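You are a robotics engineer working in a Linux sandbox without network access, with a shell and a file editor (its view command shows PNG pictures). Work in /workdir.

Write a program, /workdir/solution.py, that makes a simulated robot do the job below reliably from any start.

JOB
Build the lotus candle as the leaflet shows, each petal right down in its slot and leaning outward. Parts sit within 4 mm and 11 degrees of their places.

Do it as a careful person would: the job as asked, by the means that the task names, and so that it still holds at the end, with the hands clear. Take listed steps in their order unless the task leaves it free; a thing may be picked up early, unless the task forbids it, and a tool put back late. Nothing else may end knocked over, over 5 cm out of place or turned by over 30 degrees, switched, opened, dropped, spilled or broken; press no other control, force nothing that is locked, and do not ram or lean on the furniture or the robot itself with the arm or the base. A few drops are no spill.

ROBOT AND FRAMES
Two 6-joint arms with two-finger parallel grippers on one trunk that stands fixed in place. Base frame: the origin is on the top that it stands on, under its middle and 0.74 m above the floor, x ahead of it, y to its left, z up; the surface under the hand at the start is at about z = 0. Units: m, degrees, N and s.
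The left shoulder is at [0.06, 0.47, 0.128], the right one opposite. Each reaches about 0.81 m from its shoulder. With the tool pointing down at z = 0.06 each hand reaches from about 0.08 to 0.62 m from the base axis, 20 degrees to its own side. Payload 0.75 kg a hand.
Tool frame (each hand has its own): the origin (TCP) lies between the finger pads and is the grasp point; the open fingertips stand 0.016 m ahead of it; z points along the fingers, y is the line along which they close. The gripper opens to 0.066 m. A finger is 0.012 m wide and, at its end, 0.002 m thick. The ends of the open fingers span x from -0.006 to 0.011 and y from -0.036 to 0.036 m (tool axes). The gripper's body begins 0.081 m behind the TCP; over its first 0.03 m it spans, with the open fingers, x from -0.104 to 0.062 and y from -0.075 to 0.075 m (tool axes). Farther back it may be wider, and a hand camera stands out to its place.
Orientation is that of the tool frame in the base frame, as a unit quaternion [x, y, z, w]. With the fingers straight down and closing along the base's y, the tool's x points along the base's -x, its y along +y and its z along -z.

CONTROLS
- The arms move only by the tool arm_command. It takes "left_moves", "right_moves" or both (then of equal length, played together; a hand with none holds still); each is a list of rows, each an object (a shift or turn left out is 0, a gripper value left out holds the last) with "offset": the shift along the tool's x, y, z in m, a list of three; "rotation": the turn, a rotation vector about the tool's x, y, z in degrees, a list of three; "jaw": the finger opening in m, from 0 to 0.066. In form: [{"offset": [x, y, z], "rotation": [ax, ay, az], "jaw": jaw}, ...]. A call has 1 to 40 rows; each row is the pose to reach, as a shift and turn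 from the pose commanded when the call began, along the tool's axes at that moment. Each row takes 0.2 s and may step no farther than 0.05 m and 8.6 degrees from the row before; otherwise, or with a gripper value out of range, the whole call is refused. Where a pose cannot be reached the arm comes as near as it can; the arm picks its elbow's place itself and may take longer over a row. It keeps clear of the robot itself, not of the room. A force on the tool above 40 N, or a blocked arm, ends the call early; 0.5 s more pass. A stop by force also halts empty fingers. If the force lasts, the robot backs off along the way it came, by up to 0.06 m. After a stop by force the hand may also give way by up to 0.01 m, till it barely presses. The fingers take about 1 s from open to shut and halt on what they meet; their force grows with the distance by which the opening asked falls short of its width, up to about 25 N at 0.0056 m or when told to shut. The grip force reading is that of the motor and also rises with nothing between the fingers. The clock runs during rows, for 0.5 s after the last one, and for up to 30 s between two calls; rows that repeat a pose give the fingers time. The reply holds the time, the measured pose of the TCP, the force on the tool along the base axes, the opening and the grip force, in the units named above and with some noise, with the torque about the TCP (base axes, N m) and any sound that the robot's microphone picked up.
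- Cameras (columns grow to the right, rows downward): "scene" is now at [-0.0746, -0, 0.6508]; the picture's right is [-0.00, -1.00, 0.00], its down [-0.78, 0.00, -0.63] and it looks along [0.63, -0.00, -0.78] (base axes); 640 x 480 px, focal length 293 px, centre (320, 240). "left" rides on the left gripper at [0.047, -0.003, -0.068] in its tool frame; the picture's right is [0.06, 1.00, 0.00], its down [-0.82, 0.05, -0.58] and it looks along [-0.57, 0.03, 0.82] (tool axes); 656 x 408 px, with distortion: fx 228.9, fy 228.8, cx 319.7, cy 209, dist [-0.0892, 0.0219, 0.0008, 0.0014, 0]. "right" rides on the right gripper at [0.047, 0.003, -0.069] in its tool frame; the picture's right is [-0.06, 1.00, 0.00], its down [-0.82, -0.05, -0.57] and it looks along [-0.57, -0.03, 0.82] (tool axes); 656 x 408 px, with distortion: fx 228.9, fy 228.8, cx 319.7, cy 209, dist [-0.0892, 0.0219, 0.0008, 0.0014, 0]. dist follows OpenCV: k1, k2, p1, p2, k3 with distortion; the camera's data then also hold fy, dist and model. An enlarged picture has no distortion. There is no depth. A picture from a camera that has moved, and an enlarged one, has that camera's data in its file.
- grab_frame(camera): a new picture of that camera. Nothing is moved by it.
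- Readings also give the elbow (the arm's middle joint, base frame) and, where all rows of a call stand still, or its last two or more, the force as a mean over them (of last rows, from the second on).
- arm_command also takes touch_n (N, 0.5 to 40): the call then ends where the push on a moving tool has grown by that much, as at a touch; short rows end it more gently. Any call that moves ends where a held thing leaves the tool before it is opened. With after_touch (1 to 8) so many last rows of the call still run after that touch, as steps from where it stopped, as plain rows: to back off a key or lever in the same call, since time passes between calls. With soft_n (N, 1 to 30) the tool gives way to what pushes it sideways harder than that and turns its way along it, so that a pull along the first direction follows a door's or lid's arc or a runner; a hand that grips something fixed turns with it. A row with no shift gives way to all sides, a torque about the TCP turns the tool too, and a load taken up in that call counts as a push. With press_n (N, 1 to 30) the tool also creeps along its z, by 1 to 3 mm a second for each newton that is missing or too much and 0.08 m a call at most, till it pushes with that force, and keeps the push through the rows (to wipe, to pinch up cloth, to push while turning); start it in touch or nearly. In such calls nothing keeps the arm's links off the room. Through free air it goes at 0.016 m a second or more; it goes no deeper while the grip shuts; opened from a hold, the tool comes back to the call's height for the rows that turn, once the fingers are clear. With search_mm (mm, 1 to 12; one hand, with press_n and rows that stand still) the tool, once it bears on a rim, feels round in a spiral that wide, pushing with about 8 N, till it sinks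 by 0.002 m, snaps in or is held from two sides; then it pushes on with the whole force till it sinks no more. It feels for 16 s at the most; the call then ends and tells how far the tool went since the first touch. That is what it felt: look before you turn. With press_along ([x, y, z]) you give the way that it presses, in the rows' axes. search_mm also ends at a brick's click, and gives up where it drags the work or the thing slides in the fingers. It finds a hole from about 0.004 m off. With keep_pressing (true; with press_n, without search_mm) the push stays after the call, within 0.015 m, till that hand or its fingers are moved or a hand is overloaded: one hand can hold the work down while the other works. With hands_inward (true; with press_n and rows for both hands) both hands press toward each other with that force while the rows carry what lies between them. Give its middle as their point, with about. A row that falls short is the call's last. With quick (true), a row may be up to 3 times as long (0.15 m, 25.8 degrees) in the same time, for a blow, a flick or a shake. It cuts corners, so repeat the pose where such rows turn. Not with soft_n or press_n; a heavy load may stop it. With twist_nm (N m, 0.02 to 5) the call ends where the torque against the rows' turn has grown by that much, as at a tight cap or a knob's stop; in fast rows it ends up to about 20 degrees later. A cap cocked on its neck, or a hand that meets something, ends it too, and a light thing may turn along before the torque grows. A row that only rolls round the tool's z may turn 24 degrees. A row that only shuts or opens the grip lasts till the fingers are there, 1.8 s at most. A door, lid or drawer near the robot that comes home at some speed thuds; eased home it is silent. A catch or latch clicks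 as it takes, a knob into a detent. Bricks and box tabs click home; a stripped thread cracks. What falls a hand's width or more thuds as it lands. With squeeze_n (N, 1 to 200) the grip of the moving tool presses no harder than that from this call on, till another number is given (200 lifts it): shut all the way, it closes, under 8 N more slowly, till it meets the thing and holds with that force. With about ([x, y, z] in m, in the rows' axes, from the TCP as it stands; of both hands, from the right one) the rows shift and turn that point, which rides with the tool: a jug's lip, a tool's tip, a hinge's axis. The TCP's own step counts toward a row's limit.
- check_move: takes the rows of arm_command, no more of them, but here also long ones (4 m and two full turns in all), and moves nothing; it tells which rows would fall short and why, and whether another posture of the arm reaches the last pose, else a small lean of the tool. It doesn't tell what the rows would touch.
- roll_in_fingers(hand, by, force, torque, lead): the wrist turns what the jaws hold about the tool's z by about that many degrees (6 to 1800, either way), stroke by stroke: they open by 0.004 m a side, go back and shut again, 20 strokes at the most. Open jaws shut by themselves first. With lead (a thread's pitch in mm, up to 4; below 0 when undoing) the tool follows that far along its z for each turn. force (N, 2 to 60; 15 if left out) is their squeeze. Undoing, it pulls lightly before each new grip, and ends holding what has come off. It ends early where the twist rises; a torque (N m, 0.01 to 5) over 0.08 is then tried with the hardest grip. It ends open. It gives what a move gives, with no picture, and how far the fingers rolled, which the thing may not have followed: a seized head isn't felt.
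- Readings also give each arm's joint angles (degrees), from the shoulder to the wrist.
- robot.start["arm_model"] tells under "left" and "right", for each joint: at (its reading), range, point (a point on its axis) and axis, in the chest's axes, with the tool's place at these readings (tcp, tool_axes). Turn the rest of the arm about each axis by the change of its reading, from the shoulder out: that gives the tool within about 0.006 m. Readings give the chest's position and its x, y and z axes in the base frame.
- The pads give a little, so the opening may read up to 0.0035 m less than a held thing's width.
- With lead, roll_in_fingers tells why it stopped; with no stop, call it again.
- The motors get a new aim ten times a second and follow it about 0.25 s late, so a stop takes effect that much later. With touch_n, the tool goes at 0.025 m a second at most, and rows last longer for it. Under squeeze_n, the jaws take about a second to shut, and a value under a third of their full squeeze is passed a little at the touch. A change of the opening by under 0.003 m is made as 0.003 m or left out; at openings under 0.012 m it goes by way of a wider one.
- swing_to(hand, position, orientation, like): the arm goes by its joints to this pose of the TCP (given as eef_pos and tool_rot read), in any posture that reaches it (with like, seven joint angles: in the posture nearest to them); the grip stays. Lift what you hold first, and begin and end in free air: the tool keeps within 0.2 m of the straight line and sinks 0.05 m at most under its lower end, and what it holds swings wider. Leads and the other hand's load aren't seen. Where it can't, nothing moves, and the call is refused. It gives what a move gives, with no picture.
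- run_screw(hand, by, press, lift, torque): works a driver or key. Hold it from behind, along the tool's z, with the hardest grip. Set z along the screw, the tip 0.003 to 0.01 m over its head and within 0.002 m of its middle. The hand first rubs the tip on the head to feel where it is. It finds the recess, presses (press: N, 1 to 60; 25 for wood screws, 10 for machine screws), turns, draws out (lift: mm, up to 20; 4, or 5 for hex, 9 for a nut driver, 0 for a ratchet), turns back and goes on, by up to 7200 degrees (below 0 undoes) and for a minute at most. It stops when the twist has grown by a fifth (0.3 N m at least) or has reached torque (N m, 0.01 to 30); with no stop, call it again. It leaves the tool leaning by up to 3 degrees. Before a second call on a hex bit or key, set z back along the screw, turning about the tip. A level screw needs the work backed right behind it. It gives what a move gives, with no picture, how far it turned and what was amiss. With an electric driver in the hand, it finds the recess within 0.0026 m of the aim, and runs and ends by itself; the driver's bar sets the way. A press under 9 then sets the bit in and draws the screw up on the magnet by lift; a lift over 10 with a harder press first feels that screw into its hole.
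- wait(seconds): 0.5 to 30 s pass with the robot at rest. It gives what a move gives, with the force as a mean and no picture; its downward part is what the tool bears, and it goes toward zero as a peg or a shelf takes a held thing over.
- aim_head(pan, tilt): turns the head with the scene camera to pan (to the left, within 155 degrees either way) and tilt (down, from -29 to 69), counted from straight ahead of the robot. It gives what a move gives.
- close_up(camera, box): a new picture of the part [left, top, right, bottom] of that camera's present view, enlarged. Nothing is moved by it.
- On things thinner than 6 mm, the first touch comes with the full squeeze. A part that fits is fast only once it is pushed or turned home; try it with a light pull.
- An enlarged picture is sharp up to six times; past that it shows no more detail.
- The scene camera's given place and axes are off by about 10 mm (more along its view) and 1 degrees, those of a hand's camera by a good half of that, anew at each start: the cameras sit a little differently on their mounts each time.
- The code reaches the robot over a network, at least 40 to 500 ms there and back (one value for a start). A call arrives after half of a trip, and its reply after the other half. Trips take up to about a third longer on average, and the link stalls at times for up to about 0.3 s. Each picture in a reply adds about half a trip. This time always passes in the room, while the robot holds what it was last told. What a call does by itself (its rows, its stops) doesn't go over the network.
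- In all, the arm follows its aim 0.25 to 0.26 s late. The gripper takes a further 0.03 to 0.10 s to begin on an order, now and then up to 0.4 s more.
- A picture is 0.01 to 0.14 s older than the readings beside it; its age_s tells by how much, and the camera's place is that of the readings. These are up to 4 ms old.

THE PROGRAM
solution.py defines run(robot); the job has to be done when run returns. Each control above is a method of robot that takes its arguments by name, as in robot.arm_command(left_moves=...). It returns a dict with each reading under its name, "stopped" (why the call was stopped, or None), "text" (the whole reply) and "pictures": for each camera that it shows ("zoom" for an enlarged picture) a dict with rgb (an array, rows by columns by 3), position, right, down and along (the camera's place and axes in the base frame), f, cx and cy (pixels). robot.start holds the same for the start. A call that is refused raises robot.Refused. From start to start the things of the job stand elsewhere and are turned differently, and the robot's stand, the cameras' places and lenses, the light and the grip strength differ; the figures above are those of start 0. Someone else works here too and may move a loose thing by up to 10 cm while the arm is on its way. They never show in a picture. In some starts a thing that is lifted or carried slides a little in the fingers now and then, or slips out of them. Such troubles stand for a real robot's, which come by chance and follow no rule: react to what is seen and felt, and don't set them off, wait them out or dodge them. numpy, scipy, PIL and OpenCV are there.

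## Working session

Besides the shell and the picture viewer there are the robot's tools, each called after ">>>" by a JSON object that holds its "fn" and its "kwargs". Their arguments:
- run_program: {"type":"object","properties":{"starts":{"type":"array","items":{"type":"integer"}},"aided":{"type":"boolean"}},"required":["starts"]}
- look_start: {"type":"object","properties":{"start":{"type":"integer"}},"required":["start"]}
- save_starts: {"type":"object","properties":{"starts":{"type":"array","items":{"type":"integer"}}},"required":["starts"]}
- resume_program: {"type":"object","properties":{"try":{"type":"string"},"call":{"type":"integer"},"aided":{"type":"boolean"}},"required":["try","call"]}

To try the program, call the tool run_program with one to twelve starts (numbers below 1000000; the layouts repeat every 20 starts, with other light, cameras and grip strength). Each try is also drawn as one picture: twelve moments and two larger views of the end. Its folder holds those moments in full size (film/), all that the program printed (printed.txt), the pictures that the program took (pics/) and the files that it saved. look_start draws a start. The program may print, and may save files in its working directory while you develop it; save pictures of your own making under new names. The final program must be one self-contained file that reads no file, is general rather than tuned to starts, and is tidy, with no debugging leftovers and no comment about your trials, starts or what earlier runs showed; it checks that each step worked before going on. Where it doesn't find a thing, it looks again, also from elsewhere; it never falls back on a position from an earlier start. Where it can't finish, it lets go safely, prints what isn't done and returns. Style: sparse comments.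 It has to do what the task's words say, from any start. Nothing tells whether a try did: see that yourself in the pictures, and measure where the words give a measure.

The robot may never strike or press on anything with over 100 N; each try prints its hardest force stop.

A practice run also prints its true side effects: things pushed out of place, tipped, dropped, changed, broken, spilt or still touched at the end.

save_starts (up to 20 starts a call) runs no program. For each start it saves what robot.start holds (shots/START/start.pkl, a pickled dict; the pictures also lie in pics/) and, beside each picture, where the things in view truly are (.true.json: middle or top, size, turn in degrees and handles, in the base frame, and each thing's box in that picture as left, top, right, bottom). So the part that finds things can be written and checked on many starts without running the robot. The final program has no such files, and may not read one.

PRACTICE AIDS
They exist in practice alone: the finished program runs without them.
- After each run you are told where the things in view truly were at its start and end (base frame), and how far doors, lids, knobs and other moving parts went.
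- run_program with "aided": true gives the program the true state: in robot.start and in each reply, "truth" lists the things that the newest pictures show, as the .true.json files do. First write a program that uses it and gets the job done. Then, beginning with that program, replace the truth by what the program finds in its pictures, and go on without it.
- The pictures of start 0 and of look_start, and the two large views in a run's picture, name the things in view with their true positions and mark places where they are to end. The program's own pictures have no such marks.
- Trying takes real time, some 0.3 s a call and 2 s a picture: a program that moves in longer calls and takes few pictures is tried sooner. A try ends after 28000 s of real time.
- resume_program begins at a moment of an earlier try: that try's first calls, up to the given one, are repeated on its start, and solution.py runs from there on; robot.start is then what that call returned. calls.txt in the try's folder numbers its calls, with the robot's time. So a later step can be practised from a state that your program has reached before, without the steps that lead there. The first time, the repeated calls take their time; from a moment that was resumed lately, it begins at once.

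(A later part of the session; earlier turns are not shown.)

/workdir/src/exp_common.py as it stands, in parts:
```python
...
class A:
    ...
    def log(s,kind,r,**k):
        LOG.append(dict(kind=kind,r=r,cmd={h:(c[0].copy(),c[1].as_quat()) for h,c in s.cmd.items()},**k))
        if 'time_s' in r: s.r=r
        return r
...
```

View /workdir/v/a.png

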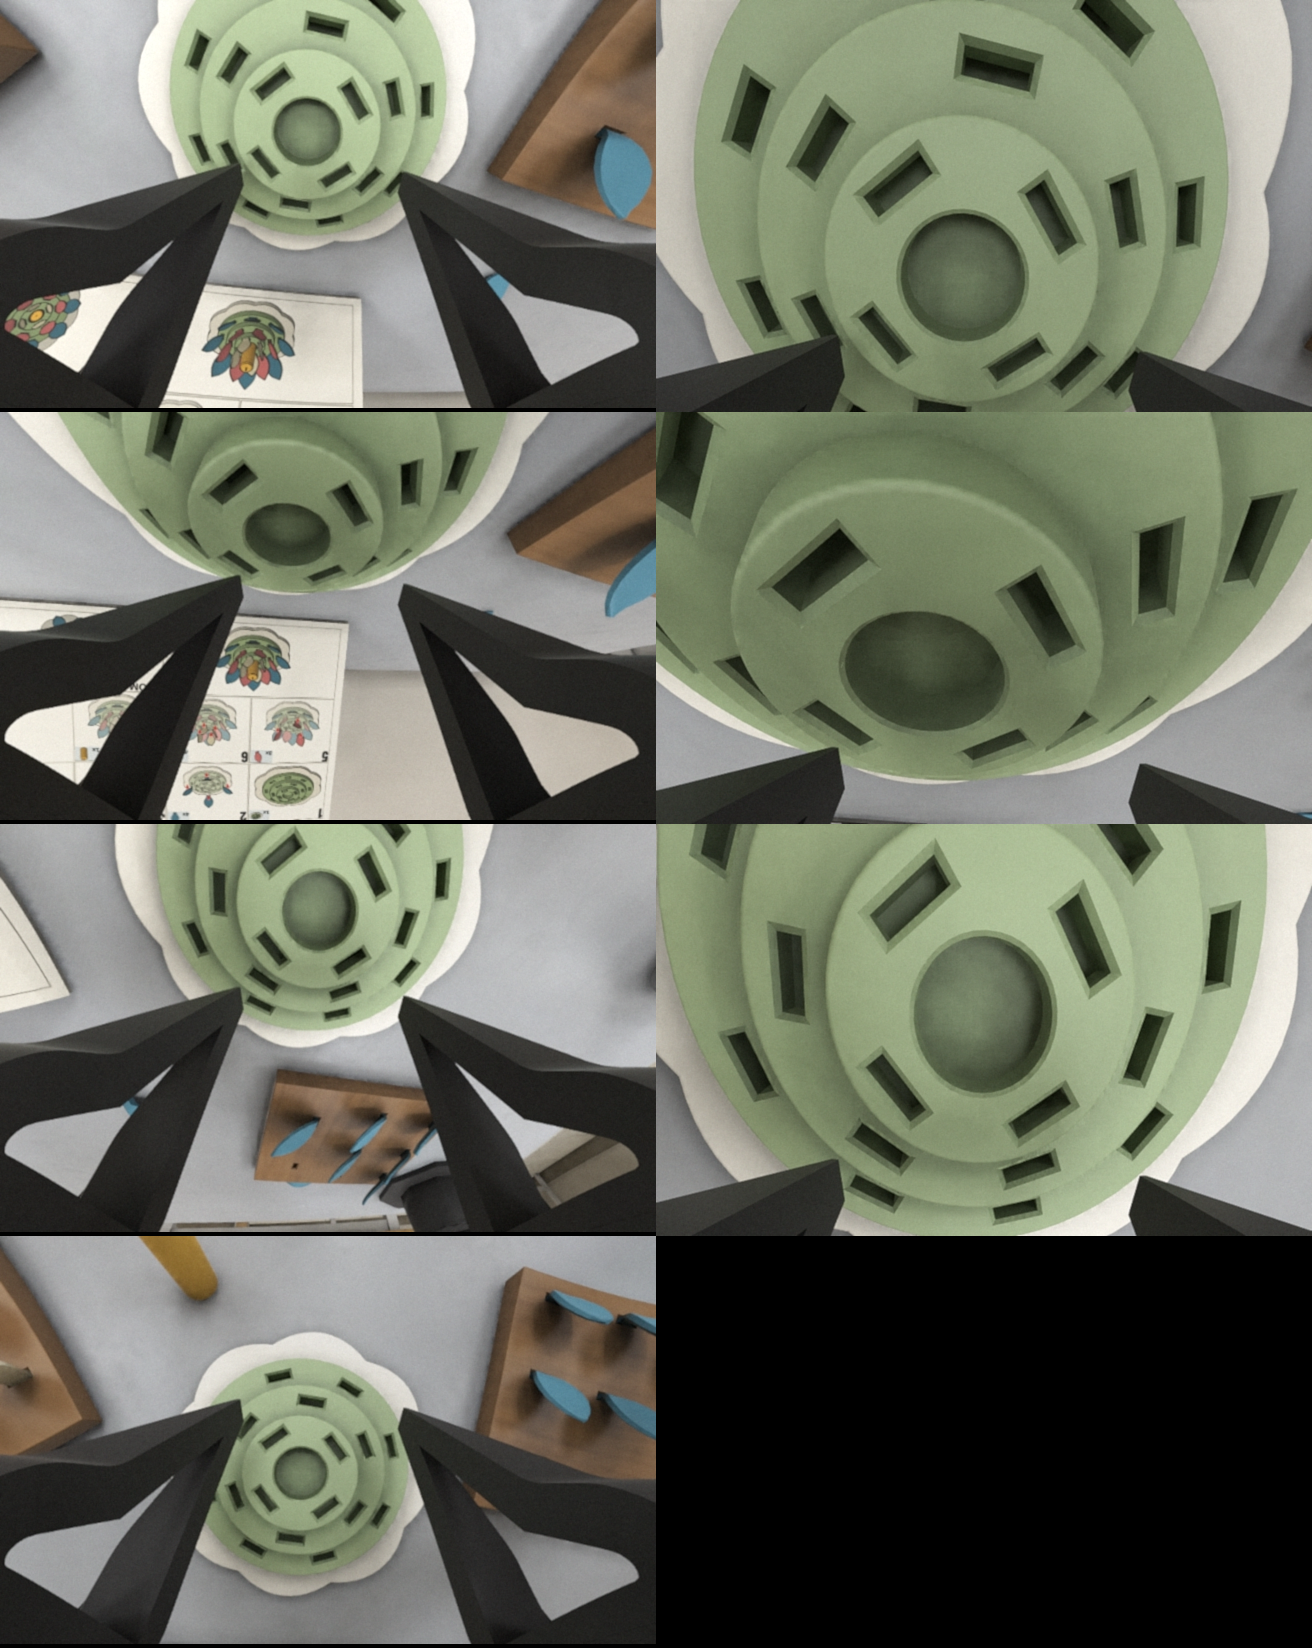

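```bash
cd /workdir; cat > an1.py <<'E'
import pickle,numpy as np
from scipy.spatial.transform import Rotation as R
from scipy.optimize import least_squares
np.set_printoptions(precision=2,suppress=True,linewidth=200)
J=[0,1,3,4,5,6]
def fk(m,q):
    Rr=np.eye(3);t=np.zeros(3)
    for k,j in enumerate(J):
        ax=np.array(m['axis'][j]);ax/=np.linalg.norm(ax);p=np.array(m['point'][j])
        E=R.from_rotvec(ax*np.radians(q[k]-m['at'][j])).as_matrix()
        t=t+Rr@(p-E@p);Rr=Rr@E
    return Rr@m['tcp']+t+[0,0,0.128],R.from_matrix(Rr@np.array(m['tool_axes']).T)
def ik(m,p,Rr,q0):
    def f(q):
        a,b=fk(m,q);return np.r_[(a-p)*10,(b*Rr.inv()).as_rotvec()]
    return least_squares(f,q0).x
if __name__=='__main__':
  L=pickle.load(open('runs/004_start0/log.pkl','rb'));m=L['start']['arm_model']['left']
  for e in L['log'][1:]:
    if e['kind']=='pic':continue
    r=e['r'];q=np.array(r['left_joint angles'])[J]
    p,Rr=fk(m,q)
    qm=ik(m,np.array(r['left_eef_pos']),R.from_quat(r['left_tool_rot']),q)
    qc=ik(m,e['cmd']['left'][0],R.from_quat(e['cmd']['left'][1]),q)
    print((p-r['left_eef_pos'])*1e3,qm,qc-qm)
E
python3 an1.py; python3 -c "
import pickle,numpy as np
for i in [0,1,5,13]:
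  m=pickle.load(open(f'shots/{i}/start.pkl','rb'))['arm_model']
  for h in m:
    P=np.array(m[h]['point']);print(np.round([np.linalg.norm(P[3]-P[1]),np.linalg.norm(P[5]-P[3]),np.linalg.norm(P[5]-m[h]['tcp'])],4),P[1])
"
```

```text
[-0.27 -0.02  0.2 ] [58.28 34.06 61.73  0.18 85.54 58.33] [ 0.18 -0.05 -1.21 -0.14 -0.04  0.08]
[-0.16 -0.06  0.39] [58.28 34.3  61.38  0.21 85.4  58.33] [ 0.09 -0.16 -1.08 -0.16  0.19 -0.01]
[-0.16 -0.18  0.11] [58.27 34.37 61.28  0.21 85.43 58.32] [ 0.   -0.1  -1.2  -0.16  0.25 -0.1 ]
[-0.38  0.14 -0.59] [58.27 34.46 61.16  0.21 85.46 58.32] [-0.09 -0.06 -1.3  -0.16  0.32 -0.19]
[-0.37 -0.37 -0.02] [58.26 34.6  60.97  0.17 85.35 58.31] [-0.17 -0.07 -1.34 -0.13  0.53 -0.27]
[ 0.33 -0.09  0.03] [58.24 34.75 60.59  0.17 85.58 58.29] [-0.25 -0.09 -1.19 -0.13  0.39 -0.35]
[-0.01 -0.14 -0.05] [58.1  34.89 60.41  0.17 85.62 58.16] [-0.21 -0.09 -1.25 -0.12  0.45 -0.31]
[-0.19  0.01  0.18] [58.07 34.96 60.3   0.23 85.56 58.12] [-0.08 -0.3  -0.9  -0.18  0.41 -0.18]
[-0.29 -0.09  0.28] [58.08 35.04 60.18  0.17 85.69 58.14] [ 0.01 -0.51 -0.56 -0.12  0.18 -0.1 ]
[-0.29  0.01  0.38] [58.09 35.06 60.16  0.17 85.69 58.14] [ 0.09 -0.67 -0.31 -0.12  0.09 -0.01]
[-0.41  0.07 -0.53] [58.08 35.   60.37  0.17 85.55 58.13] [ 0.2  -0.73 -0.29 -0.12  0.13  0.09]
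[-0.5  -0.4  -0.34] [58.17 35.09 60.26  0.11 85.67 58.23] [ 0.2  -0.95  0.05 -0.06 -0.08  0.09]
[-0.16 -0.36 -0.53] [58.28 35.01 60.85  0.15 85.31 58.34] [ 0.18 -1.   -0.33 -0.1   0.18  0.07]
[ 0.44  0.04 -0.23] [58.36 35.02 60.89  0.15 85.26 58.42] [ 0.19 -1.14 -0.14 -0.11  0.14  0.09]
[ 0.2   0.05 -0.29] [58.41 35.07 61.2   0.22 85.22 58.46] [ 0.24 -1.31 -0.23 -0.18  0.09  0.14]
[ 0.3   0.05 -0.19] [58.45 35.14 61.1   0.17 85.35 58.5 ] [ 0.11 -1.26 -0.35 -0.12  0.05  0.01]
[ 0.3   0.05 -0.19] [58.45 35.14 61.1   0.17 85.35 58.5 ] [ 0.02 -1.13 -0.57 -0.12  0.14 -0.09]
[ 0.4   0.05 -0.19] [58.49 35.08 61.21  0.07 85.24 58.55] [-0.09 -1.28 -0.32 -0.03  0.1  -0.2 ]
[0.28 0.11 0.37] [58.45 35.07 61.35  0.17 85.16 58.5 ] [-0.1  -1.48 -0.1  -0.12  0.03 -0.2 ]
[ 0.04 -0.59  0.34] [58.35 34.92 61.8   0.26 84.92 58.39] [-0.06 -1.54 -0.2  -0.22  0.12 -0.15]
[-0.29 -0.08  0.07] [58.38 35.02 62.18  0.18 84.8  58.43] [-0.15 -1.84 -0.22 -0.14  0.1  -0.25]
[-0.33 -0.23 -0.25] [58.36 34.99 62.28  0.18 84.74 58.41] [-0.19 -2.01  0.03 -0.14  0.01 -0.29]
[ 0.14  0.35 -0.09] [58.31 35.01 62.66  0.15 84.58 58.36] [-0.2  -2.24 -0.01 -0.11  0.02 -0.3 ]
[ 0.14  0.25 -0.09] [58.31 34.99 62.7   0.15 84.57 58.36] [-0.14 -2.02 -0.39 -0.11  0.18 -0.24]
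[0.16 0.11 0.7 ] [58.34 34.92 62.8   0.06 84.47 58.4 ] [-0.11 -1.74 -0.85 -0.02  0.42 -0.22]
[0.06 0.21 0.5 ] [58.33 34.94 62.72  0.06 84.53 58.4 ] [-0.05 -1.56 -1.12 -0.02  0.51 -0.16]
[ 0.15 -0.21  0.44] [58.27 34.93 62.33  0.18 84.74 58.32] [ 0.07 -1.34 -1.08 -0.13  0.46 -0.03]
[ 0.12 -0.27  0.28] [58.26 34.87 62.1   0.2  84.77 58.31] [ 0.15 -1.07 -1.21 -0.16  0.57  0.05]
[0.19 0.22 0.12] [58.29 34.96 61.71  0.2  85.07 58.34] [ 0.17 -0.95 -1.19 -0.16  0.43  0.07]
[ 0.15  0.18 -0.04] [58.3  34.99 61.34  0.16 85.26 58.35] [ 0.22 -0.77 -1.17 -0.12  0.39  0.12]
[0.47 0.21 0.26] [58.36 34.95 60.87  0.09 85.46 58.42] [ 0.22 -0.52 -1.07 -0.05  0.35  0.11]
[ 0.32 -0.21  0.67] [58.4  34.9  60.94  0.15 85.34 58.45] [ 0.12 -0.68 -0.77 -0.11  0.31  0.02]
[ 0.32 -0.11  0.67] [58.4  34.92 60.9   0.15 85.35 58.46] [ 0.06 -0.91 -0.37 -0.11  0.14 -0.05]
[ 0.42 -0.11  0.77] [58.41 34.91 60.94  0.15 85.33 58.47] [ 0.05 -0.92 -0.57 -0.11  0.34 -0.06]
[0.21 0.23 0.26] [58.44 34.99 60.8   0.09 85.49 58.5 ] [ 0.03 -1.02 -0.58 -0.05  0.36 -0.08]
[ 0.35 -0.21  0.79] [58.41 34.94 60.88  0.13 85.6  58.47] [ 0.05 -0.99 -0.83 -0.08  0.42 -0.05]
[ 0.39 -0.02  0.7 ] [58.41 34.94 60.87  0.16 85.78 58.46] [ 0.05 -1.   -0.98 -0.12  0.43 -0.05]
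[ 0.43 -0.07  0.83] [58.4  34.97 60.73  0.2  86.03 58.45] [ 0.07 -1.05 -1.01 -0.16  0.35 -0.04]
[ 0.36 -0.11  0.35] [58.43 34.91 60.65  0.1  86.12 58.49] [ 0.04 -1.01 -1.09 -0.06  0.45 -0.07]
[ 0.46 -0.35  0.57] [58.4  34.85 60.69  0.16 86.04 58.45] [ 0.06 -0.93 -0.97 -0.12  0.35 -0.04]
[ 0.36 -0.15  0.47] [58.4  34.91 60.58  0.16 86.1  58.46] [ 0.06 -0.97 -0.69 -0.12  0.11 -0.04]
[ 0.03  0.38 -0.34] [58.41 35.01 60.42  0.13 86.   58.47] [ 0.05 -1.05 -0.37 -0.08  0.03 -0.06]
[ 0.2   0.08 -0.26] [58.43 34.96 60.52  0.09 85.79 58.49] [ 0.03 -0.99 -0.31 -0.05  0.06 -0.08]
[ 0.2   0.08 -0.16] [58.43 34.96 60.53  0.09 85.77 58.49] [ 0.03 -0.97 -0.16 -0.05 -0.1  -0.08]
[ 0.44 -0.07  0.01] [58.46 34.94 60.7   0.05 85.47 58.52] [ 0.01 -0.93 -0.17 -0.01  0.03 -0.11]
[ 0.23  0.17 -0.31] [58.45 34.93 60.77  0.05 85.42 58.51] [ 0.01 -0.9  -0.08 -0.01 -0.1  -0.1 ]
[ 0.29  0.08 -0.12] [58.44 34.85 60.93  0.07 85.07 58.5 ] [ 0.02 -0.81 -0.09 -0.03  0.07 -0.09]
[ 0.16  0.13 -0.64] [58.42 35.   60.67  0.11 85.34 58.48] [ 0.04 -0.97  0.01 -0.07 -0.02 -0.06]
[ 0.15  0.17 -0.66] [58.42 34.93 60.9   0.11 85.19 58.48] [ 0.04 -0.92 -0.37 -0.07  0.31 -0.07]
[0.24 0.09 0.02] [56.71 42.01 51.68  0.14 87.24 56.77] [-0.11  0.05 -1.59 -0.1   0.65 -0.22]
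[-0.04 -0.34  0.34] [ 69.29  32.03  77.2  -35.89  64.97  82.81] [ 0.17 -2.74  0.36 -0.56 -0.44  0.19]
[-0.03 -0.33  0.42] [ 56.89  34.42  65.01  -0.24  81.52 146.24] [-0.15 -0.38 -0.69  0.27  0.09  0.46]
[0.3  0.18 0.32] [ 51.86  56.56  27.52  25.22 114.41  59.19] [-0.2  -0.38 -0.86  0.37  0.19 -0.39]
[0.3059 0.3    0.1997] [0.06 0.47 0.  ]
[0.3059 0.3    0.1998] [ 0.06 -0.47  0.  ]
[0.3059 0.3    0.1997] [0.06 0.47 0.  ]
[0.3058 0.3    0.1998] [ 0.06 -0.47  0.  ]
[0.3059 0.3    0.1997] [0.06 0.47 0.  ]
[0.3059 0.3    0.1997] [ 0.06 -0.47  0.  ]
[0.3059 0.3001 0.1998] [0.06 0.47 0.  ]
[0.3059 0.2999 0.1998] [ 0.06 -0.47  0.  ]
```

```bash
cd /workdir; cat > src/geo.py <<'E'
import math
import time

import cv2
import numpy as np
from scipy import ndimage
from scipy.spatial.transform import Rotation

MM = 1e-3
DEG = math.pi / 180


# ---------------------------------------------------------------- geometry

def shift(x=0.0, y=0.0, z=0.0):
    T = np.eye(4)
    T[:3, 3] = x, y, z
    return T


def turn(axis, angle):
    c, s = math.cos(angle), math.sin(angle)
    i, j = (axis + 1) % 3, (axis + 2) % 3
    T = np.eye(4)
    T[i, i], T[i, j], T[j, i], T[j, j] = c, -s, s, c
    return T


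def rx(angle):
    return turn(0, angle)


def ry(angle):
    return turn(1, angle)


def rz(angle):
    return turn(2, angle)


def inv(T):
    out = np.eye(4)
    out[:3, :3] = T[:3, :3].T
    out[:3, 3] = -T[:3, :3].T @ T[:3, 3]
    return out


def to_pose(v):
    T = np.eye(4)
    T[:3, :3] = cv2.Rodrigues(np.array(v[3:6], float))[0]
    T[:3, 3] = v[:3]
    return T


def to_vector(T):
    return np.r_[T[:3, 3], Rotation.from_matrix(T[:3, :3]).as_rotvec()]


def apply(T, points):
    return np.asarray(points) @ T[:3, :3].T + T[:3, 3]


def moved(T, offset):
    return shift(*offset) @ T


def unit(v):
    return v / np.maximum(np.linalg.norm(v, axis=-1, keepdims=True), 1e-12)


def norm(v):
    return float(np.linalg.norm(v))


def wrap(angle):
    return (angle + math.pi) % (2 * math.pi) - math.pi


def heading(T):
    return math.atan2(T[1, 0] - T[0, 1], T[0, 0] + T[1, 1])


def tilt(T):
    return math.acos(min(1.0, max(-1.0, T[2, 2])))


def gap(A, B):
    v = to_vector(inv(A) @ B)
    return norm(v[:3]), norm(v[3:])


def blend(A, B, share):
    return A @ to_pose(to_vector(inv(A) @ B) * share)
E
cat > src/kin.py <<'E'


# ---------------------------------------------------------------- kinematics

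JOINTS = [0, 1, 3, 4, 5, 6]
FLANGE = ry(90 * DEG)
ELBOW_LEAD = math.atan2(0.05955, 0.3)


class Kinematics:
    def __init__(self, start, side):
        model = start["arm_model"][side]
        point = np.array(model["point"])
        self.sign = -1 if side == "left" else 1
        self.shoulder = point[1] + [0, 0, start["chest position"][2]]
        self.upper = norm(point[3] - point[1])
        self.fore = norm(point[5] - point[3])
        self.hand = norm(point[5] - model["tcp"])
        self.limits = np.array(model["range"])[JOINTS] * DEG

    def frames(self, q):
        s = self.sign
        waist = shift(*self.shoulder) @ rz(s * q[0])
        upper = waist @ ry(q[1] + ELBOW_LEAD)
        elbow = upper @ shift(z=self.upper) @ ry(q[2] - ELBOW_LEAD - 90 * DEG)
        fore = elbow @ shift(x=self.fore) @ rx(s * q[3])
        wrist = fore @ ry(q[4])
        roll = wrist @ rx(s * q[5])
        return waist, upper, elbow, fore, wrist, roll, roll @ shift(x=self.hand) @ FLANGE

    def forward(self, q):
        return self.frames(q)[-1]

    def axes(self, frames):
        s = self.sign
        return np.array([k * T[:3, i] for T, i, k in zip(frames, (2, 1, 1, 0, 1, 0), (s, 1, 1, s, 1, s))])

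    def jacobian(self, q):
        frames = self.frames(q)
        axes = self.axes(frames)
        arms = frames[-1][:3, 3] - np.array([T[:3, 3] for T in frames[:6]])
        return np.vstack([np.cross(axes, arms).T, axes.T])

    def inverse(self, T, near=None):
        """Joint angles for a tool pose, or None; with near, the wrist roll is not wrapped."""
        w = T[:3, 3] - self.hand * T[:3, 2] - self.shoulder
        azimuth, out, far = math.atan2(w[1], w[0]), math.hypot(w[0], w[1]), norm(w)
        bend = (far ** 2 - self.upper ** 2 - self.fore ** 2) / (2 * self.upper * self.fore)
        if abs(bend) > 0.995:
            return None
        bend = math.acos(bend)
        lean = math.atan2(out, w[2]) - math.atan2(self.fore * math.sin(bend), self.upper + self.fore * math.cos(bend))
        W = (rz(azimuth) @ ry(lean + bend - 90 * DEG)).T[:3, :3] @ T[:3, :3] @ FLANGE[:3, :3].T
        s = self.sign
        q = np.array([s * azimuth, lean - ELBOW_LEAD, bend + ELBOW_LEAD, s * math.atan2(W[1, 0], -W[2, 0]),
                      math.acos(min(1.0, max(-1.0, W[0, 0]))), s * math.atan2(W[0, 1], W[0, 2])])
        if near is not None:
            q[5] = near[5] + wrap(q[5] - near[5])
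        return q

    def margin(self, q):
        return -1.0 if q is None else float(np.min(np.minimum(q - self.limits[:, 0], self.limits[:, 1] - q)))

    def measured(self, reading, side):
        q = np.array(reading[side + "_joint angles"])[JOINTS] * DEG
        miss = np.array(reading[side + "_eef_pos"]) - self.forward(q)[:3, 3]
        J = self.jacobian(q)[:3]
        return q + J.T @ np.linalg.solve(J @ J.T + 0.02 * np.eye(3), miss)
E
cat > src/exp2.py <<'E'

import pickle
LOG=[]
DOWN=ry(math.pi)
def tool(p,yaw=0,pitch=0,roll=0):
    return shift(*p)@rz(yaw*DEG)@DOWN@ry(pitch*DEG)@rx(roll*DEG)
class X:
    def __init__(s,robot):
        s.robot=robot; s.r=robot.start
        s.k={h:Kinematics(robot.start,h) for h in('left','right')}
        s.cmd={h:s.k[h].measured(s.r,h) for h in s.k}
    def log(s,kind,r,**k):
        LOG.append(dict(kind=kind,r=r,cmd={h:c.copy() for h,c in s.cmd.items()},**k))
        if 'time_s' in r: s.r=r
        if r['stopped']: print('STOP',r['stopped'])
        return r
    def q(s,h): return s.k[h].measured(s.r,h)
    def swing(s,h,T,**k):
        q=s.k[h].inverse(T); l=np.insert(q/DEG,2,0)
        r=s.robot.swing_to(hand=h,position=T[:3,3].tolist(),orientation=Rotation.from_matrix(T[:3,:3]).as_quat().tolist(),like=l.tolist())
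        s.cmd[h]=q; return s.log('swing',r,h=h)
    def joints(s,h,q,jaw=None,hold=2,n=1,**k):
        K=s.k[h]; q0=s.cmd[h]; T0=K.forward(q0)
        while True:
            Ts=[K.forward(q0+(q-q0)*i/n) for i in range(n+1)]
            g=np.array([gap(a,b) for a,b in zip(Ts,Ts[1:])]).max(0)
            if g[0]<0.04 and g[1]<8*DEG: break
            n+=1
        vs=[to_vector(inv(T0)@T) for T in Ts[1:]+[Ts[-1]]*hold]
        rows=[dict(offset=v[:3].tolist(),rotation=(v[3:]/DEG).tolist()) for v in vs]
        if jaw is not None:
            for w in rows:w['jaw']=jaw
        r=s.robot.arm_command(**{h+'_moves':rows},**k)
        s.cmd[h]=q.copy(); return s.log('move',r,h=h,dq=q-q0)
    def pic(s,c,box=None,tag=''):
        r=s.robot.grab_frame(camera=c) if box is None else s.robot.close_up(camera=c,box=box)
        s.log('pic',r,cam=c,state={k:v for k,v in s.r.items() if k!='pictures'},tag=tag)
        return list(r['pictures'].values())[0]
    def save(s):
        pickle.dump(dict(start=s.robot.start,log=LOG),open('log.pkl','wb'))
E
cat > src/e2.py <<'E'
def run(robot):
    a=X(robot); t0=time.time(); rng=np.random.default_rng(1)
    base=np.array([t for t in robot.start['truth'] if t['name']=='lotus base'][0]['centre'])
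    a.swing('right',tool([0.28,-0.42,0.25])); a.swing('left',tool([0.28,0.42,0.25]))
    for h,sg in(('left',1),('right',-1)):
        K=a.k[h];n=0
        while n<20:
            yaw=rng.uniform(-180,180); pit=rng.uniform(-20,35); 
            T=tool([0,0,0],yaw,pit,rng.uniform(-8,8))
            if n<14:
                view=T[:3,:3]@np.array([-0.57,0,0.82]); view=unit(view+T[:3,:3]@np.array([0.35,0,0.2]))
                cam=base+[0,0,0.02]-view*rng.uniform(0.15,0.24)
                T[:3,3]=cam-T[:3,:3]@np.array([0.047,0,-0.068])
            else: T[:3,3]=[rng.uniform(0.15,0.42),sg*rng.uniform(0.2,0.45),0.15]
            q=K.inverse(T)
            if K.margin(q)<8*DEG or T[2,3]<0.115 or T[0,3]>0.44 or apply(T,[-0.11,0,-0.1])[2]<0.11: continue
            n+=1
            try:
                a.swing(h,T)
            except robot.Refused as e:
                print('refused',e); continue
            d=rng.choice([-1,1],6)*np.array([1,2.5,2.,2,2,2])*DEG; d[1]=-abs(d[1]) if n%2 else d[1]
            a.joints(h,q+d,hold=3)
            if n<=14: a.pic(h,[100,0,556,284])
            a.joints(h,q-d*0.6,hold=3)
            if n<=4: a.pic(h,[100,0,556,284])
            a.joints(h,q+d*0.6,hold=3)
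            if n<=4: a.pic(h,[100,0,556,284])
        a.swing(h,tool([0.28,sg*0.42,0.25]))
    p=a.pic('scene'); 
    print('real',time.time()-t0,a.r['time_s'])
    a.save()
E
cat src/geo.py src/kin.py src/exp2.py src/e2.py > solution.py
python3 - <<'E'
exec(open('solution.py').read())
for i in (0,3):
  s=pickle.load(open(f'shots/{i}/start.pkl','rb'))
  for h in('left','right'):
    K=Kinematics(s,h);q=np.array(s['arm_model'][h]['at'])[JOINTS]*DEG
    T=K.forward(q);print(T[:3,3]-s['arm_model'][h]['tcp'],np.abs(T[:3,:3].T-s['arm_model'][h]['tool_axes']).max(),np.abs(K.inverse(T)-q).max(), K.forward(K.measured(s,h))[:3,3]-s[h+'_eef_pos'])
    q=np.array([.3,.2,1.2,-.5,1.1,2.]);print(K.inverse(K.forward(q)))
E
```

```text
[-1.11839391e-04 -4.27974334e-05  1.28093927e-01] 0.0009289306377489107 1.1102230246251565e-16 [-2.77809229e-05  3.16123016e-05  3.65869429e-05]
[ 0.3  0.2  1.2 -0.5  1.1  2. ]
[-6.47679160e-05 -1.09889151e-05  1.28035625e-01] 0.0010084695651077901 6.661338147750939e-16 [-3.30143652e-05 -3.11340427e-07 -1.23738774e-05]
[ 0.3  0.2  1.2 -0.5  1.1  2. ]
[-1.02555252e-04  1.70432513e-05  1.27896831e-01] 0.000908047477651823 8.881784197001252e-16 [-4.30838212e-06  2.08048904e-05 -7.84172430e-06]
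[ 0.3  0.2  1.2 -0.5  1.1  2. ]
[-6.35438857e-05 -2.01329864e-05  1.27905888e-01] 0.0007545711140977669 1.511022828818576e-17 [-3.34307664e-05  3.56239509e-05 -4.61976265e-06]
[ 0.3  0.2  1.2 -0.5  1.1  2. ]
```

>>> {"fn": "run_program", "kwargs": {"starts": [0,5], "aided": true}}

```text
start 0: the program ran to its end; ended at 273 s after 209 calls; force stops 0; side effects: none; picture: runs/005_start0/film.png
truly, at the start (base frame, m): lotus base middle [0.342, 0.015, 0.026], turned -94.0 degrees; lotus petal middle [0.224, 0.357, 0.035], turned -99.0 degrees; lotus petal middle [0.212, 0.288, 0.035], turned -99.0 degrees; lotus petal middle [0.201, 0.219, 0.035], turned -99.0 degrees; lotus petal middle [0.321, 0.399, 0.002], turned 84.0 degrees; lotus petal middle [0.281, 0.277, 0.035], turned -99.0 degrees; lotus petal middle [0.27, 0.208, 0.035], turned -99.0 degrees; lotus petal middle [0.497, 0.228, 0.002], turned 56.0 degrees; lotus petal middle [0.342, 0.214, 0.035], turned -99.0 degrees; lotus petal middle [0.188, -0.28, 0.039], turned -57.0 degrees; lotus petal middle [0.226, -0.339, 0.039], turned -57.0 degrees; lotus petal middle [0.264, -0.398, 0.039], turned -57.0 degrees; lotus petal middle [0.247, -0.242, 0.039], turned -57.0 degrees; lotus petal middle [0.285, -0.301, 0.039], turned -57.0 degrees; lotus petal middle [0.323, -0.36, 0.039], turned -57.0 degrees; lotus petal middle [0.295, -0.201, 0.038], turned -57.0 degrees
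truly, at the end (base frame, m): lotus base middle [0.342, 0.015, 0.026], turned -94.0 degrees; lotus petal middle [0.224, 0.357, 0.035], turned -99.0 degrees; lotus petal middle [0.212, 0.288, 0.035], turned -99.0 degrees; lotus petal middle [0.201, 0.219, 0.035], turned -99.0 degrees; lotus petal middle [0.321, 0.399, 0.002], turned 84.0 degrees; lotus petal middle [0.281, 0.277, 0.035], turned -99.0 degrees; lotus petal middle [0.27, 0.208, 0.035], turned -99.0 degrees; lotus petal middle [0.497, 0.228, 0.002], turned 56.0 degrees; lotus petal middle [0.342, 0.214, 0.035], turned -99.0 degrees; lotus petal middle [0.188, -0.28, 0.039], turned -57.0 degrees; lotus petal middle [0.226, -0.339, 0.039], turned -57.0 degrees; lotus petal middle [0.264, -0.398, 0.039], turned -57.0 degrees; lotus petal middle [0.247, -0.242, 0.039], turned -57.0 degrees; lotus petal middle [0.285, -0.301, 0.039], turned -57.0 degrees; lotus petal middle [0.323, -0.36, 0.039], turned -57.0 degrees; lotus petal middle [0.295, -0.201, 0.038], turned -57.0 degrees
real 153.99365067481995 272.6

start 5: the program ran to its end; ended at 316 s after 209 calls; force stops 0; side effects: none; picture: runs/005_start5/film.png
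truly, at the start (base frame, m): lotus base middle [0.345, -0.021, 0.026], turned -95.0 degrees; lotus petal middle [0.288, 0.326, 0.035], turned -90.0 degrees; lotus petal middle [0.224, 0.263, 0.002], turned -19.0 degrees; lotus petal middle [0.287, 0.186, 0.035], turned -90.0 degrees; lotus petal middle [0.358, 0.326, 0.035], turned -90.0 degrees; lotus petal middle [0.357, 0.256, 0.035], turned -90.0 degrees; lotus petal middle [0.357, 0.186, 0.035], turned -90.0 degrees; lotus petal middle [0.369, 0.447, 0.002], turned -62.0 degrees; lotus petal middle [0.427, 0.203, 0.035], turned -90.0 degrees; lotus petal middle [0.247, -0.214, 0.039], turned -92.0 degrees; lotus petal middle [0.245, -0.284, 0.039], turned -92.0 degrees; lotus petal middle [0.243, -0.354, 0.039], turned -92.0 degrees; lotus petal middle [0.317, -0.216, 0.039], turned -92.0 degrees; lotus petal middle [0.315, -0.286, 0.039], turned -92.0 degrees; lotus petal middle [0.313, -0.356, 0.039], turned -92.0 degrees; lotus petal middle [0.381, -0.21, 0.038], turned -92.0 degrees
truly, at the end (base frame, m): lotus base middle [0.345, -0.021, 0.026], turned -95.0 degrees; lotus petal middle [0.288, 0.326, 0.035], turned -90.0 degrees; lotus petal middle [0.224, 0.263, 0.002], turned -19.0 degrees; lotus petal middle [0.287, 0.186, 0.035], turned -90.0 degrees; lotus petal middle [0.358, 0.326, 0.035], turned -90.0 degrees; lotus petal middle [0.357, 0.256, 0.035], turned -90.0 degrees; lotus petal middle [0.357, 0.186, 0.035], turned -90.0 degrees; lotus petal middle [0.369, 0.447, 0.002], turned -62.0 degrees; lotus petal middle [0.427, 0.203, 0.035], turned -90.0 degrees; lotus petal middle [0.247, -0.214, 0.039], turned -92.0 degrees; lotus petal middle [0.245, -0.284, 0.039], turned -92.0 degrees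; lotus petal middle [0.243, -0.354, 0.039], turned -92.0 degrees; lotus petal middle [0.317, -0.216, 0.039], turned -92.0 degrees; lotus petal middle [0.315, -0.286, 0.039], turned -92.0 degrees; lotus petal middle [0.313, -0.356, 0.039], turned -92.0 degrees; lotus petal middle [0.381, -0.21, 0.038], turned -92.0 degrees
real 169.0054259300232 315.3
```

```bash
cd /workdir; cat > an2.py <<'E'
exec(open('src/geo.py').read()+open('src/kin.py').read())
import pickle
np.set_printoptions(precision=3,suppress=True,linewidth=200)
def grav(K,q):
    # per-joint lever arms of unit masses
    F=K.frames(q);ax=K.axes(F)
    pts=[(1,F[2][:3,3]),(2,F[3][:3,3]),(5,F[6][:3,3]),(5,F[5][:3,3]+F[6][:3,0]*0.1)]
    G=np.zeros((6,4))
    for k,(last,p) in enumerate(pts):
        for j in range(last+1): G[j,k]=np.cross(p-F[j][:3,3],[0,0,-1])@ax[j]
    return G
for run in ['005_start0','005_start5']:
  L=pickle.load(open(f'runs/{run}/log.pkl','rb'))
  for h in('left','right'):
    K=Kinematics(L['start'],h);D=[]
    prev=None
    for e in L['log']:
        if e['kind']=='pic' or e['h']!=h: continue
        q=K.measured(e['r'],h)
        if e['kind']=='move': D.append((q,e['cmd'][h]-q,np.sign(q-prev),np.abs(q-prev),grav(K,q)))
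        prev=q
    print(run,h)
    for j in range(6):
        rows=[d for d in D if d[3][j]>0.2*DEG]
        y=np.array([d[1][j] for d in rows])/DEG;s=np.array([d[2][j] for d in rows]);G=np.array([d[4][j] for d in rows])
        A=np.c_[G,s];c=np.linalg.lstsq(A,y,rcond=1e-6)[0]
        g=G@c[:4];A2=np.c_[G,s,s*np.abs(g)];c2=np.linalg.lstsq(A2,y,rcond=1e-6)[0]
        print(j,len(rows),c2,'rms',np.std(y-A@c).round(3),np.std(y-A2@c2).round(3),'g range',g.min().round(2),g.max().round(2))
E
python3 an2.py
```

```text
005_start0 left
0 60 [0.    0.    0.    0.    0.147 0.   ] rms 0.089 0.089 g range 0.0 0.0
1 54 [-0.898 -2.535 -0.306  0.267  0.663  0.324] rms 0.164 0.134 g range -1.68 -0.49
2 60 [ 0.     0.005 -0.423 -0.711  0.016  1.138] rms 0.27 0.266 g range -0.4 -0.26
3 60 [ 0.     0.    -2.517  0.249  0.177 -0.046] rms 0.129 0.129 g range -0.2 0.21
4 60 [ 0.    -0.    -1.481  1.265  0.165 -0.127] rms 0.211 0.211 g range -0.18 0.12
5 60 [ 0.     0.    -0.    -1.675  0.114  5.401] rms 0.188 0.188 g range -0.02 0.01
005_start0 right
0 60 [0.    0.    0.    0.    0.166 0.   ] rms 0.107 0.107 g range 0.0 0.0
1 57 [-0.759 -1.176 -1.576  0.331  0.424  0.483] rms 0.248 0.131 g range -1.6 -0.06
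2 60 [ 0.    -0.653 -0.139 -0.54   0.156  0.68 ] rms 0.241 0.239 g range -0.45 -0.31
3 60 [ 0.     0.    -2.043  0.782  0.11   0.198] rms 0.151 0.15 g range -0.16 0.14
4 60 [ 0.     0.    -0.097  0.429  0.116  3.431] rms 0.184 0.173 g range -0.06 0.04
5 60 [ 0.     0.    -0.    -1.189  0.098  3.519] rms 0.189 0.187 g range -0.04 0.03
005_start5 left
0 60 [0.   0.   0.   0.   0.12 0.  ] rms 0.123 0.123 g range 0.0 0.0
1 54 [-1.124 -1.999 -0.774  0.436  0.566  0.419] rms 0.275 0.183 g range -1.63 0.2
2 60 [ 0.    -3.009  1.38  -0.071  0.495 -0.041] rms 0.311 0.311 g range -0.55 -0.35
3 60 [ 0.     0.    -2.246  0.288  0.159 -0.008] rms 0.141 0.141 g range -0.17 0.18
4 60 [ 0.     0.    -0.194  0.573  0.16   1.522] rms 0.245 0.244 g range -0.06 0.05
5 60 [ 0.     0.    -0.    -4.397  0.23  -0.764] rms 0.201 0.2 g range -0.08 0.09
005_start5 right
0 60 [0.    0.    0.    0.    0.151 0.   ] rms 0.086 0.086 g range 0.0 0.0
1 53 [ 0.909 -2.294 -2.288  1.65   0.263  0.591] rms 0.306 0.253 g range -1.55 -0.27
2 60 [ 0.    -1.64   1.711 -1.866  0.396 -0.146] rms 0.618 0.618 g range -0.73 -0.33
3 60 [ 0.     0.    -2.52   0.755  0.203 -0.286] rms 0.125 0.124 g range -0.21 0.22
4 60 [ 0.    -0.    -2.173  1.266  0.221 -0.05 ] rms 0.37 0.37 g range -0.14 0.23
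5 60 [0.    0.    0.    3.394 0.133 2.483] rms 0.159 0.158 g range -0.04 0.05
```

```bash
cd /workdir; cat > an3.py <<'E'
exec(open('src/geo.py').read()+open('src/kin.py').read())
import pickle
np.set_printoptions(precision=2,suppress=True,linewidth=200,sign=' ',floatmode='fixed')
L=pickle.load(open(f'runs/005_start5/log.pkl','rb'))
h='right';K=Kinematics(L['start'],h);prev=np.zeros(6);n=0
for e in L['log']:
    if e['kind']=='pic' or e['h']!=h: continue
    q=K.measured(e['r'],h)
    if n<37:print(e['kind'][:2],np.round(q/DEG).astype(int) if e['kind']=='swing' else (q-prev)/DEG,(e['cmd'][h]-q)/DEG,e['r']['time_s'])
    prev=q;n+=1
E
python3 an3.py
```

```text
sw [ 13 -24 110   0  95  13] [-0.35 -1.20  0.16  0.14 -0.15 -0.30] 1.8
sw [  67   12  104  -25   42 -127] [ 0.14 -0.13 -0.83  0.02 -0.28 -0.63] 161.8
mo [-0.83 -0.54  0.96 -1.50  1.52 -2.80] [-0.03 -2.09  0.21 -0.48  0.20  0.17] 163.2
mo [ 1.46  2.30 -2.69  2.71 -2.57  3.10] [ 0.11 -0.40 -0.30  0.01 -0.43  0.27] 165.0
mo [-0.86 -1.35  1.91 -2.01  2.00 -2.10] [-0.22 -2.05  0.19 -0.38 -0.03 -0.03] 166.8
sw [  61   29   70   -4   75 -107] [-0.22 -0.04 -1.35  0.37  0.77  0.43] 168.7
mo [ 0.62 -0.09  0.77  2.11  2.27  2.40] [ 0.16 -2.45 -0.12  0.26  0.50  0.03] 170.2
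mo [-1.31  1.80 -2.47 -3.00 -2.67 -3.00] [-0.13 -0.26 -0.86  0.06 -0.03 -0.17] 172.0
mo [ 0.87 -0.73  1.45  2.29  2.18  1.90] [ 0.20 -2.53  0.09  0.17  0.20  0.33] 173.8
sw [  53   45   30    7  108  144] [-0.06 -0.21 -1.25 -0.05  0.53  0.67] 178.2
mo [-1.00  0.08 -2.40 -1.70 -1.28 -1.30] [-0.06 -2.78 -0.85 -0.35 -0.19 -0.03] 179.7
mo [ 1.38  1.41  2.90  2.39  2.30  2.70] [ 0.16 -0.20 -0.55  0.46  0.71  0.47] 181.7
mo [-1.01 -1.37 -0.86 -1.81 -2.56 -2.00] [-0.03 -1.82 -2.10 -0.14  0.87  0.07] 183.7
sw [ 64  50  32 -15 107 109] [ 0.18 -0.49  0.04 -0.48 -0.04 -0.21] 185.3
mo [-0.65  0.04 -1.93 -2.22 -1.50 -2.10] [-0.16 -3.03 -0.02 -0.26 -0.54 -0.11] 186.9
mo [ 1.44  1.03  3.63  2.82  2.21  2.90] [-0.00 -0.06 -0.45  0.13  0.45  0.19] 188.9
mo [-1.03 -0.64 -1.63 -1.91 -2.00 -1.90] [-0.18 -2.42 -1.22 -0.36  0.05 -0.31] 190.9
sw [ 54  34  62   8  81 -66] [-0.12 -2.80  0.21  0.22 -0.32 -0.13] 194.3
mo [ 0.77 -2.45 -1.65 -1.87 -1.72  1.60] [ 0.11 -2.85 -0.14  0.09 -0.60  0.27] 195.8
mo [-1.22  1.65  2.76  2.79  2.38 -2.60] [-0.27 -0.50  0.30  0.50  0.22 -0.33] 197.8
mo [ 0.71 -0.82 -1.42 -2.00 -1.96  2.00] [ 0.22 -2.67 -0.67  0.10 -0.22  0.07] 199.5
sw [  51   42   34   11  105   61] [-0.12 -0.19 -1.25  0.12  0.62  0.44] 202.0
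mo [ 0.73 -0.06  1.13  1.81 -1.60  2.30] [ 0.15 -2.63 -0.37  0.31  0.22  0.14] 203.5
mo [-1.28  1.92 -3.13 -2.93  3.35 -3.00] [-0.17 -0.54 -0.44  0.04  0.07 -0.06] 205.3
mo [ 0.86 -0.34  1.22  2.12 -1.55  2.20] [ 0.17 -3.20  0.74  0.32 -0.79  0.14] 206.8
sw [  68   11   90  -17   62 -126] [ 0.23 -2.29  0.31 -0.49 -0.54 -0.03] 210.1
mo [-0.71 -2.87 -0.76 -2.07 -2.46 -2.20] [-0.07 -1.92 -0.93 -0.41 -0.08  0.17] 211.8
mo [ 1.34  2.12  2.62  2.58  2.71  3.30] [ 0.20 -0.04 -0.35  0.20  0.41  0.07] 213.8
mo [-0.69 -0.99 -1.70 -2.29 -1.90 -1.80] [-0.32 -2.05 -1.05  0.10 -0.09 -0.53] 215.5
sw [  48   45   32   15  106   74] [-0.20 -0.32 -0.93  0.29  0.31  0.16] 219.0
mo [ 0.61 -0.98 -0.78 -1.70  1.31  1.70] [ 0.18 -1.83 -2.15 -0.01  1.00  0.46] 220.5
mo [-1.31  2.44  1.46  2.90 -2.22 -2.80] [-0.11 -0.28 -0.40  0.29  0.02  0.06] 222.7
mo [ 0.79 -0.36 -2.27 -1.81  2.32  2.30] [ 0.31 -2.92 -0.54 -0.30  0.09  0.16] 224.1
sw [ 60  31  56  -3  90 -60] [ 0.17 -2.77  0.29 -0.16 -0.47 -0.28] 226.8
mo [-0.76 -2.96 -0.81 -1.92  1.37 -2.30] [-0.06 -2.31 -0.90 -0.24  0.16  0.02] 228.3
mo [ 1.37  1.83  2.80  2.73 -3.32  2.90] [ 0.17 -0.15 -0.50  0.24  0.28  0.32] 230.3
mo [-0.84 -0.82 -1.94 -2.12  2.38 -1.80] [-0.19 -2.33 -0.96 -0.04  0.31 -0.28] 232.0
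```

```bash
cd /workdir; cat > an3.py <<'E'
exec(open('an2.py').read().split('for run in')[0])
np.set_printoptions(precision=2,suppress=True,linewidth=200,sign=' ',floatmode='fixed')
# torque from force reading vs believed command error
for run in ['005_start5']:
  L=pickle.load(open(f'runs/{run}/log.pkl','rb'))
  for h in('right',):
    K=Kinematics(L['start'],h);D=[];prev=np.zeros(6)
    for e in L['log']:
        if e['kind']=='pic' or e['h']!=h: continue
        q=K.measured(e['r'],h);r=e['r']
        tau=K.jacobian(q).T@np.r_[r[h+'_contact_force'],r[h+'_wrist_torque']]
        D.append((e['kind']=='swing',e['cmd'][h]-q,tau,grav(K,q),q,np.sign(q-prev)));prev=q
    sw=np.array([d[0] for d in D]);res=np.zeros((len(D),6))
    for j in range(6):
        y=np.array([d[1][j] for d in D])/DEG;A=np.array([np.r_[d[2][j],d[3][j]] for d in D])
        c=np.linalg.lstsq(A[sw],y[sw],rcond=1e-6)[0];res[:,j]=y-A@c
        print(j,c,'kp',-1/c[0]/DEG,res[sw,j].std(),res[~sw,j].std())
    for d,x,p in list(zip(D,res,[D[0]]+D))[:30]:
        J=K.jacobian(d[4]);v=J@x*DEG;m=J@(d[4]-p[4])
        print(int(d[0]),d[2],v[:3]*1e3,v[3:]/DEG,m[:3]*1e3 if not d[0] else '')
E
python3 an3.py
```

```text
0 [ 0.00  0.00  0.00  0.00  0.00] kp -110037.80669351094 0.1821139280424515 0.1740977127222139
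1 [ 0.36  3.37 -6.90 -2.65  5.83] kp -161.31858272974966 0.7814437803860993 1.52257290050883
2 [-0.12  0.00  0.09 -0.30 -1.39] kp 460.60117764014154 0.3832563913461807 0.6623266797505228
3 [ 0.21 -0.00  0.00 -5.35  1.08] kp -271.22046393851184 0.1655908189387787 0.2502336917264795
4 [ 0.07 -0.00  0.00 -5.56  0.16] kp -820.4579288760623 0.2980115247730989 0.49131437926732197
5 [-5.85  0.00  0.00  0.00 13.02] kp 9.79312842110451 0.290062244936125 0.24778735417899378
1 [ 0.18 -0.01 -2.62  0.08 -1.12  0.03] [ 0.87 -0.72 -2.71] [ 0.02  0.57 -0.22] 
1 [-0.99  0.34  3.58  0.37  2.33  0.11] [-1.75 -0.05 -6.18] [-0.59  0.42  0.13] 
0 [ 0.96  0.76 -2.89 -0.04 -2.29  0.04] [-0.09 -3.89  9.57] [ 0.58 -0.41 -0.63] [  6.75 -13.76  -1.49]
0 [-0.71 -0.55  1.28 -0.02  1.20 -0.02] [-2.18 -1.22 -8.32] [-0.77  0.60 -0.01] [-11.12  27.70  -2.03]
0 [ 1.40  0.41 -3.50  0.06 -2.63  0.11] [ 1.41 -3.53  8.91] [ 0.76 -0.30 -0.89] [  6.34 -19.93  -0.63]
1 [ 0.31  1.49  4.52  0.11  2.88 -0.05] [ 0.23 -1.65 -3.10] [-0.63  0.69 -0.32] 
0 [ 0.04 -0.48 -4.66 -0.16 -3.85 -0.05] [-2.70 -0.53 11.72] [ 0.62 -0.11  0.40] [-16.34  -3.89  -4.00]
0 [-0.17  0.65  3.30  0.14  2.66  0.04] [ 0.93 -0.73 -5.52] [-0.47  0.28 -0.06] [28.34  5.78 -0.82]
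0 [-0.34 -0.46 -4.59 -0.36 -3.83 -0.05] [-2.84 -0.26 11.41] [ 0.75 -0.20  0.19] [-20.04  -4.47  -2.13]
1 [ 0.64  2.12  4.23 -0.05  4.05  0.01] [ 0.45 -0.88  3.43] [ 0.09 -0.23 -0.62] 
0 [ 0.22  2.80  1.10  0.08 -0.43 -0.01] [ 0.21 -2.71 29.78] [ 2.46 -2.39  0.00] [17.85 -1.53 10.80]
0 [-0.42 -2.23 -1.59 -0.14 -0.60  0.00] [ -2.92   0.66 -10.24] [-1.16  1.30  0.08] [-25.09   0.13 -24.76]
0 [-0.40 -1.28 -3.84  0.10 -4.19 -0.03] [ 0.78 -0.74 16.36] [ 1.13 -1.14  0.28] [18.31 -1.16 16.31]
1 [-0.12 -0.24  0.84  0.06  1.27  0.01] [-1.33 -0.02 -7.76] [-0.89  0.31  0.45] 
0 [-0.22  3.17  1.68  0.37  0.00 -0.02] [ 1.35 -0.72 27.00] [ 2.75 -1.35  0.22] [ 16.30   1.66  10.72]
0 [-0.26 -1.87 -1.17 -0.34 -0.31 -0.01] [ -2.09  -0.23 -13.60] [-1.24  1.20 -0.01] [-27.91  -5.26 -26.51]
0 [ 0.79  1.59 -0.16  0.45 -1.21  0.01] [  2.61   0.97  22.91] [ 2.42 -1.25  0.09] [ 19.15   1.71  14.59]
1 [-0.61 -1.08 -5.24  0.01 -3.99  0.04] [ 1.11 -0.50  8.83] [ 0.75 -0.57 -0.20] 
0 [ 0.04  3.06  1.85 -0.07  0.20 -0.02] [-1.29 -0.66 19.82] [ 1.85 -1.42  0.04] [  5.52   9.04  32.72]
0 [ 0.18 -2.26 -1.59  0.09 -0.44 -0.00] [ -0.59  -3.58 -18.56] [-1.91  1.66  0.05] [ -9.97 -15.85 -28.44]
0 [-0.09  2.94  2.07 -0.11  0.53 -0.04] [-1.33  1.03 20.57] [ 1.85 -1.49  0.42] [  7.10   9.33  15.50]
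1 [ 0.83  1.86  3.49 -0.10  3.02 -0.01] [ 0.96 -0.50 -3.50] [-0.51  0.42 -0.48] 
0 [-1.16 -1.38 -4.89 -0.14 -5.06  0.01] [-2.41  0.15  9.54] [ 0.62 -0.28  0.02] [-8.92  9.78 -3.87]
0 [ 0.89  2.52  4.85  0.11  4.42  0.01] [ 1.28 -1.17 -2.86] [-0.25  0.14 -0.30] [ 15.66 -15.72  -3.50]
0 [-1.51 -0.05 -2.90 -0.48 -3.58  0.04] [-2.91  0.70 12.51] [ 1.31 -0.68 -0.30] [-10.98  10.71  -1.58]
1 [ 0.48 -0.26 -4.36 -0.27 -2.76  0.06] [-1.90 -1.40  8.40] [ 0.89 -0.52  0.06] 
0 [ 0.31  2.43  1.15  0.39  0.02  0.06] [ 0.28 -3.11 16.03] [ 1.61 -0.80 -0.50] [ 11.96   1.70  34.24]
0 [-0.14 -1.39 -1.16 -0.32 -0.44 -0.07] [ -3.06  -0.60 -12.63] [-1.97  1.11  0.25] [-22.62 -10.52 -37.79]
0 [ 0.19  2.99  1.97  0.53  0.37  0.09] [ 1.02 -3.15 18.64] [ 2.01 -0.65 -0.34] [ 14.69   6.33  23.52]
1 [ 1.36  2.91  4.95 -0.11  4.35  0.03] [ 1.07 -0.84 -0.16] [-0.01  0.18 -0.55] 
```

```bash
cd /workdir; cat > src/e3.py <<'E'
def run(robot):
    np.set_printoptions(precision=2,suppress=True,linewidth=200,sign=' ',floatmode='fixed')
    a=X(robot); h='right'; K=a.k[h]
    a.swing('left',tool([0.28,0.42,0.25]))
    T=tool([0.33,-0.08,0.16],20); q=K.inverse(T)
    def show(t): print(t,(a.cmd[h]-q)/DEG,(a.cmd[h]-a.q(h))/DEG,(K.forward(a.q(h))-K.forward(a.cmd[h]))[:3,3]*1e3,a.r['time_s'])
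    a.swing(h,T); show('sw')
    for i in range(3):
        a.log('wait',robot.wait(seconds=2*(i+1)),h=h); show('wt')
    for j,amp,n in[(2,4,1),(2,4,6),(1,4,1),(1,4,6),(4,4,1),(0,2,1),(5,4,1)]:
        print('joint',j,n)
        for i in range(5):
            d=np.zeros(6); d[j]=amp*DEG*(-1 if i%2==0 else 0)
            a.joints(h,q+d,hold=3,n=n); show('mv')
        a.log('wait',robot.wait(seconds=3),h=h); show('wt')
        a.swing(h,T); show('sw')
    a.save()
E
cat src/geo.py src/kin.py src/exp2.py src/e3.py > solution.py
```

```text
(no output)
```

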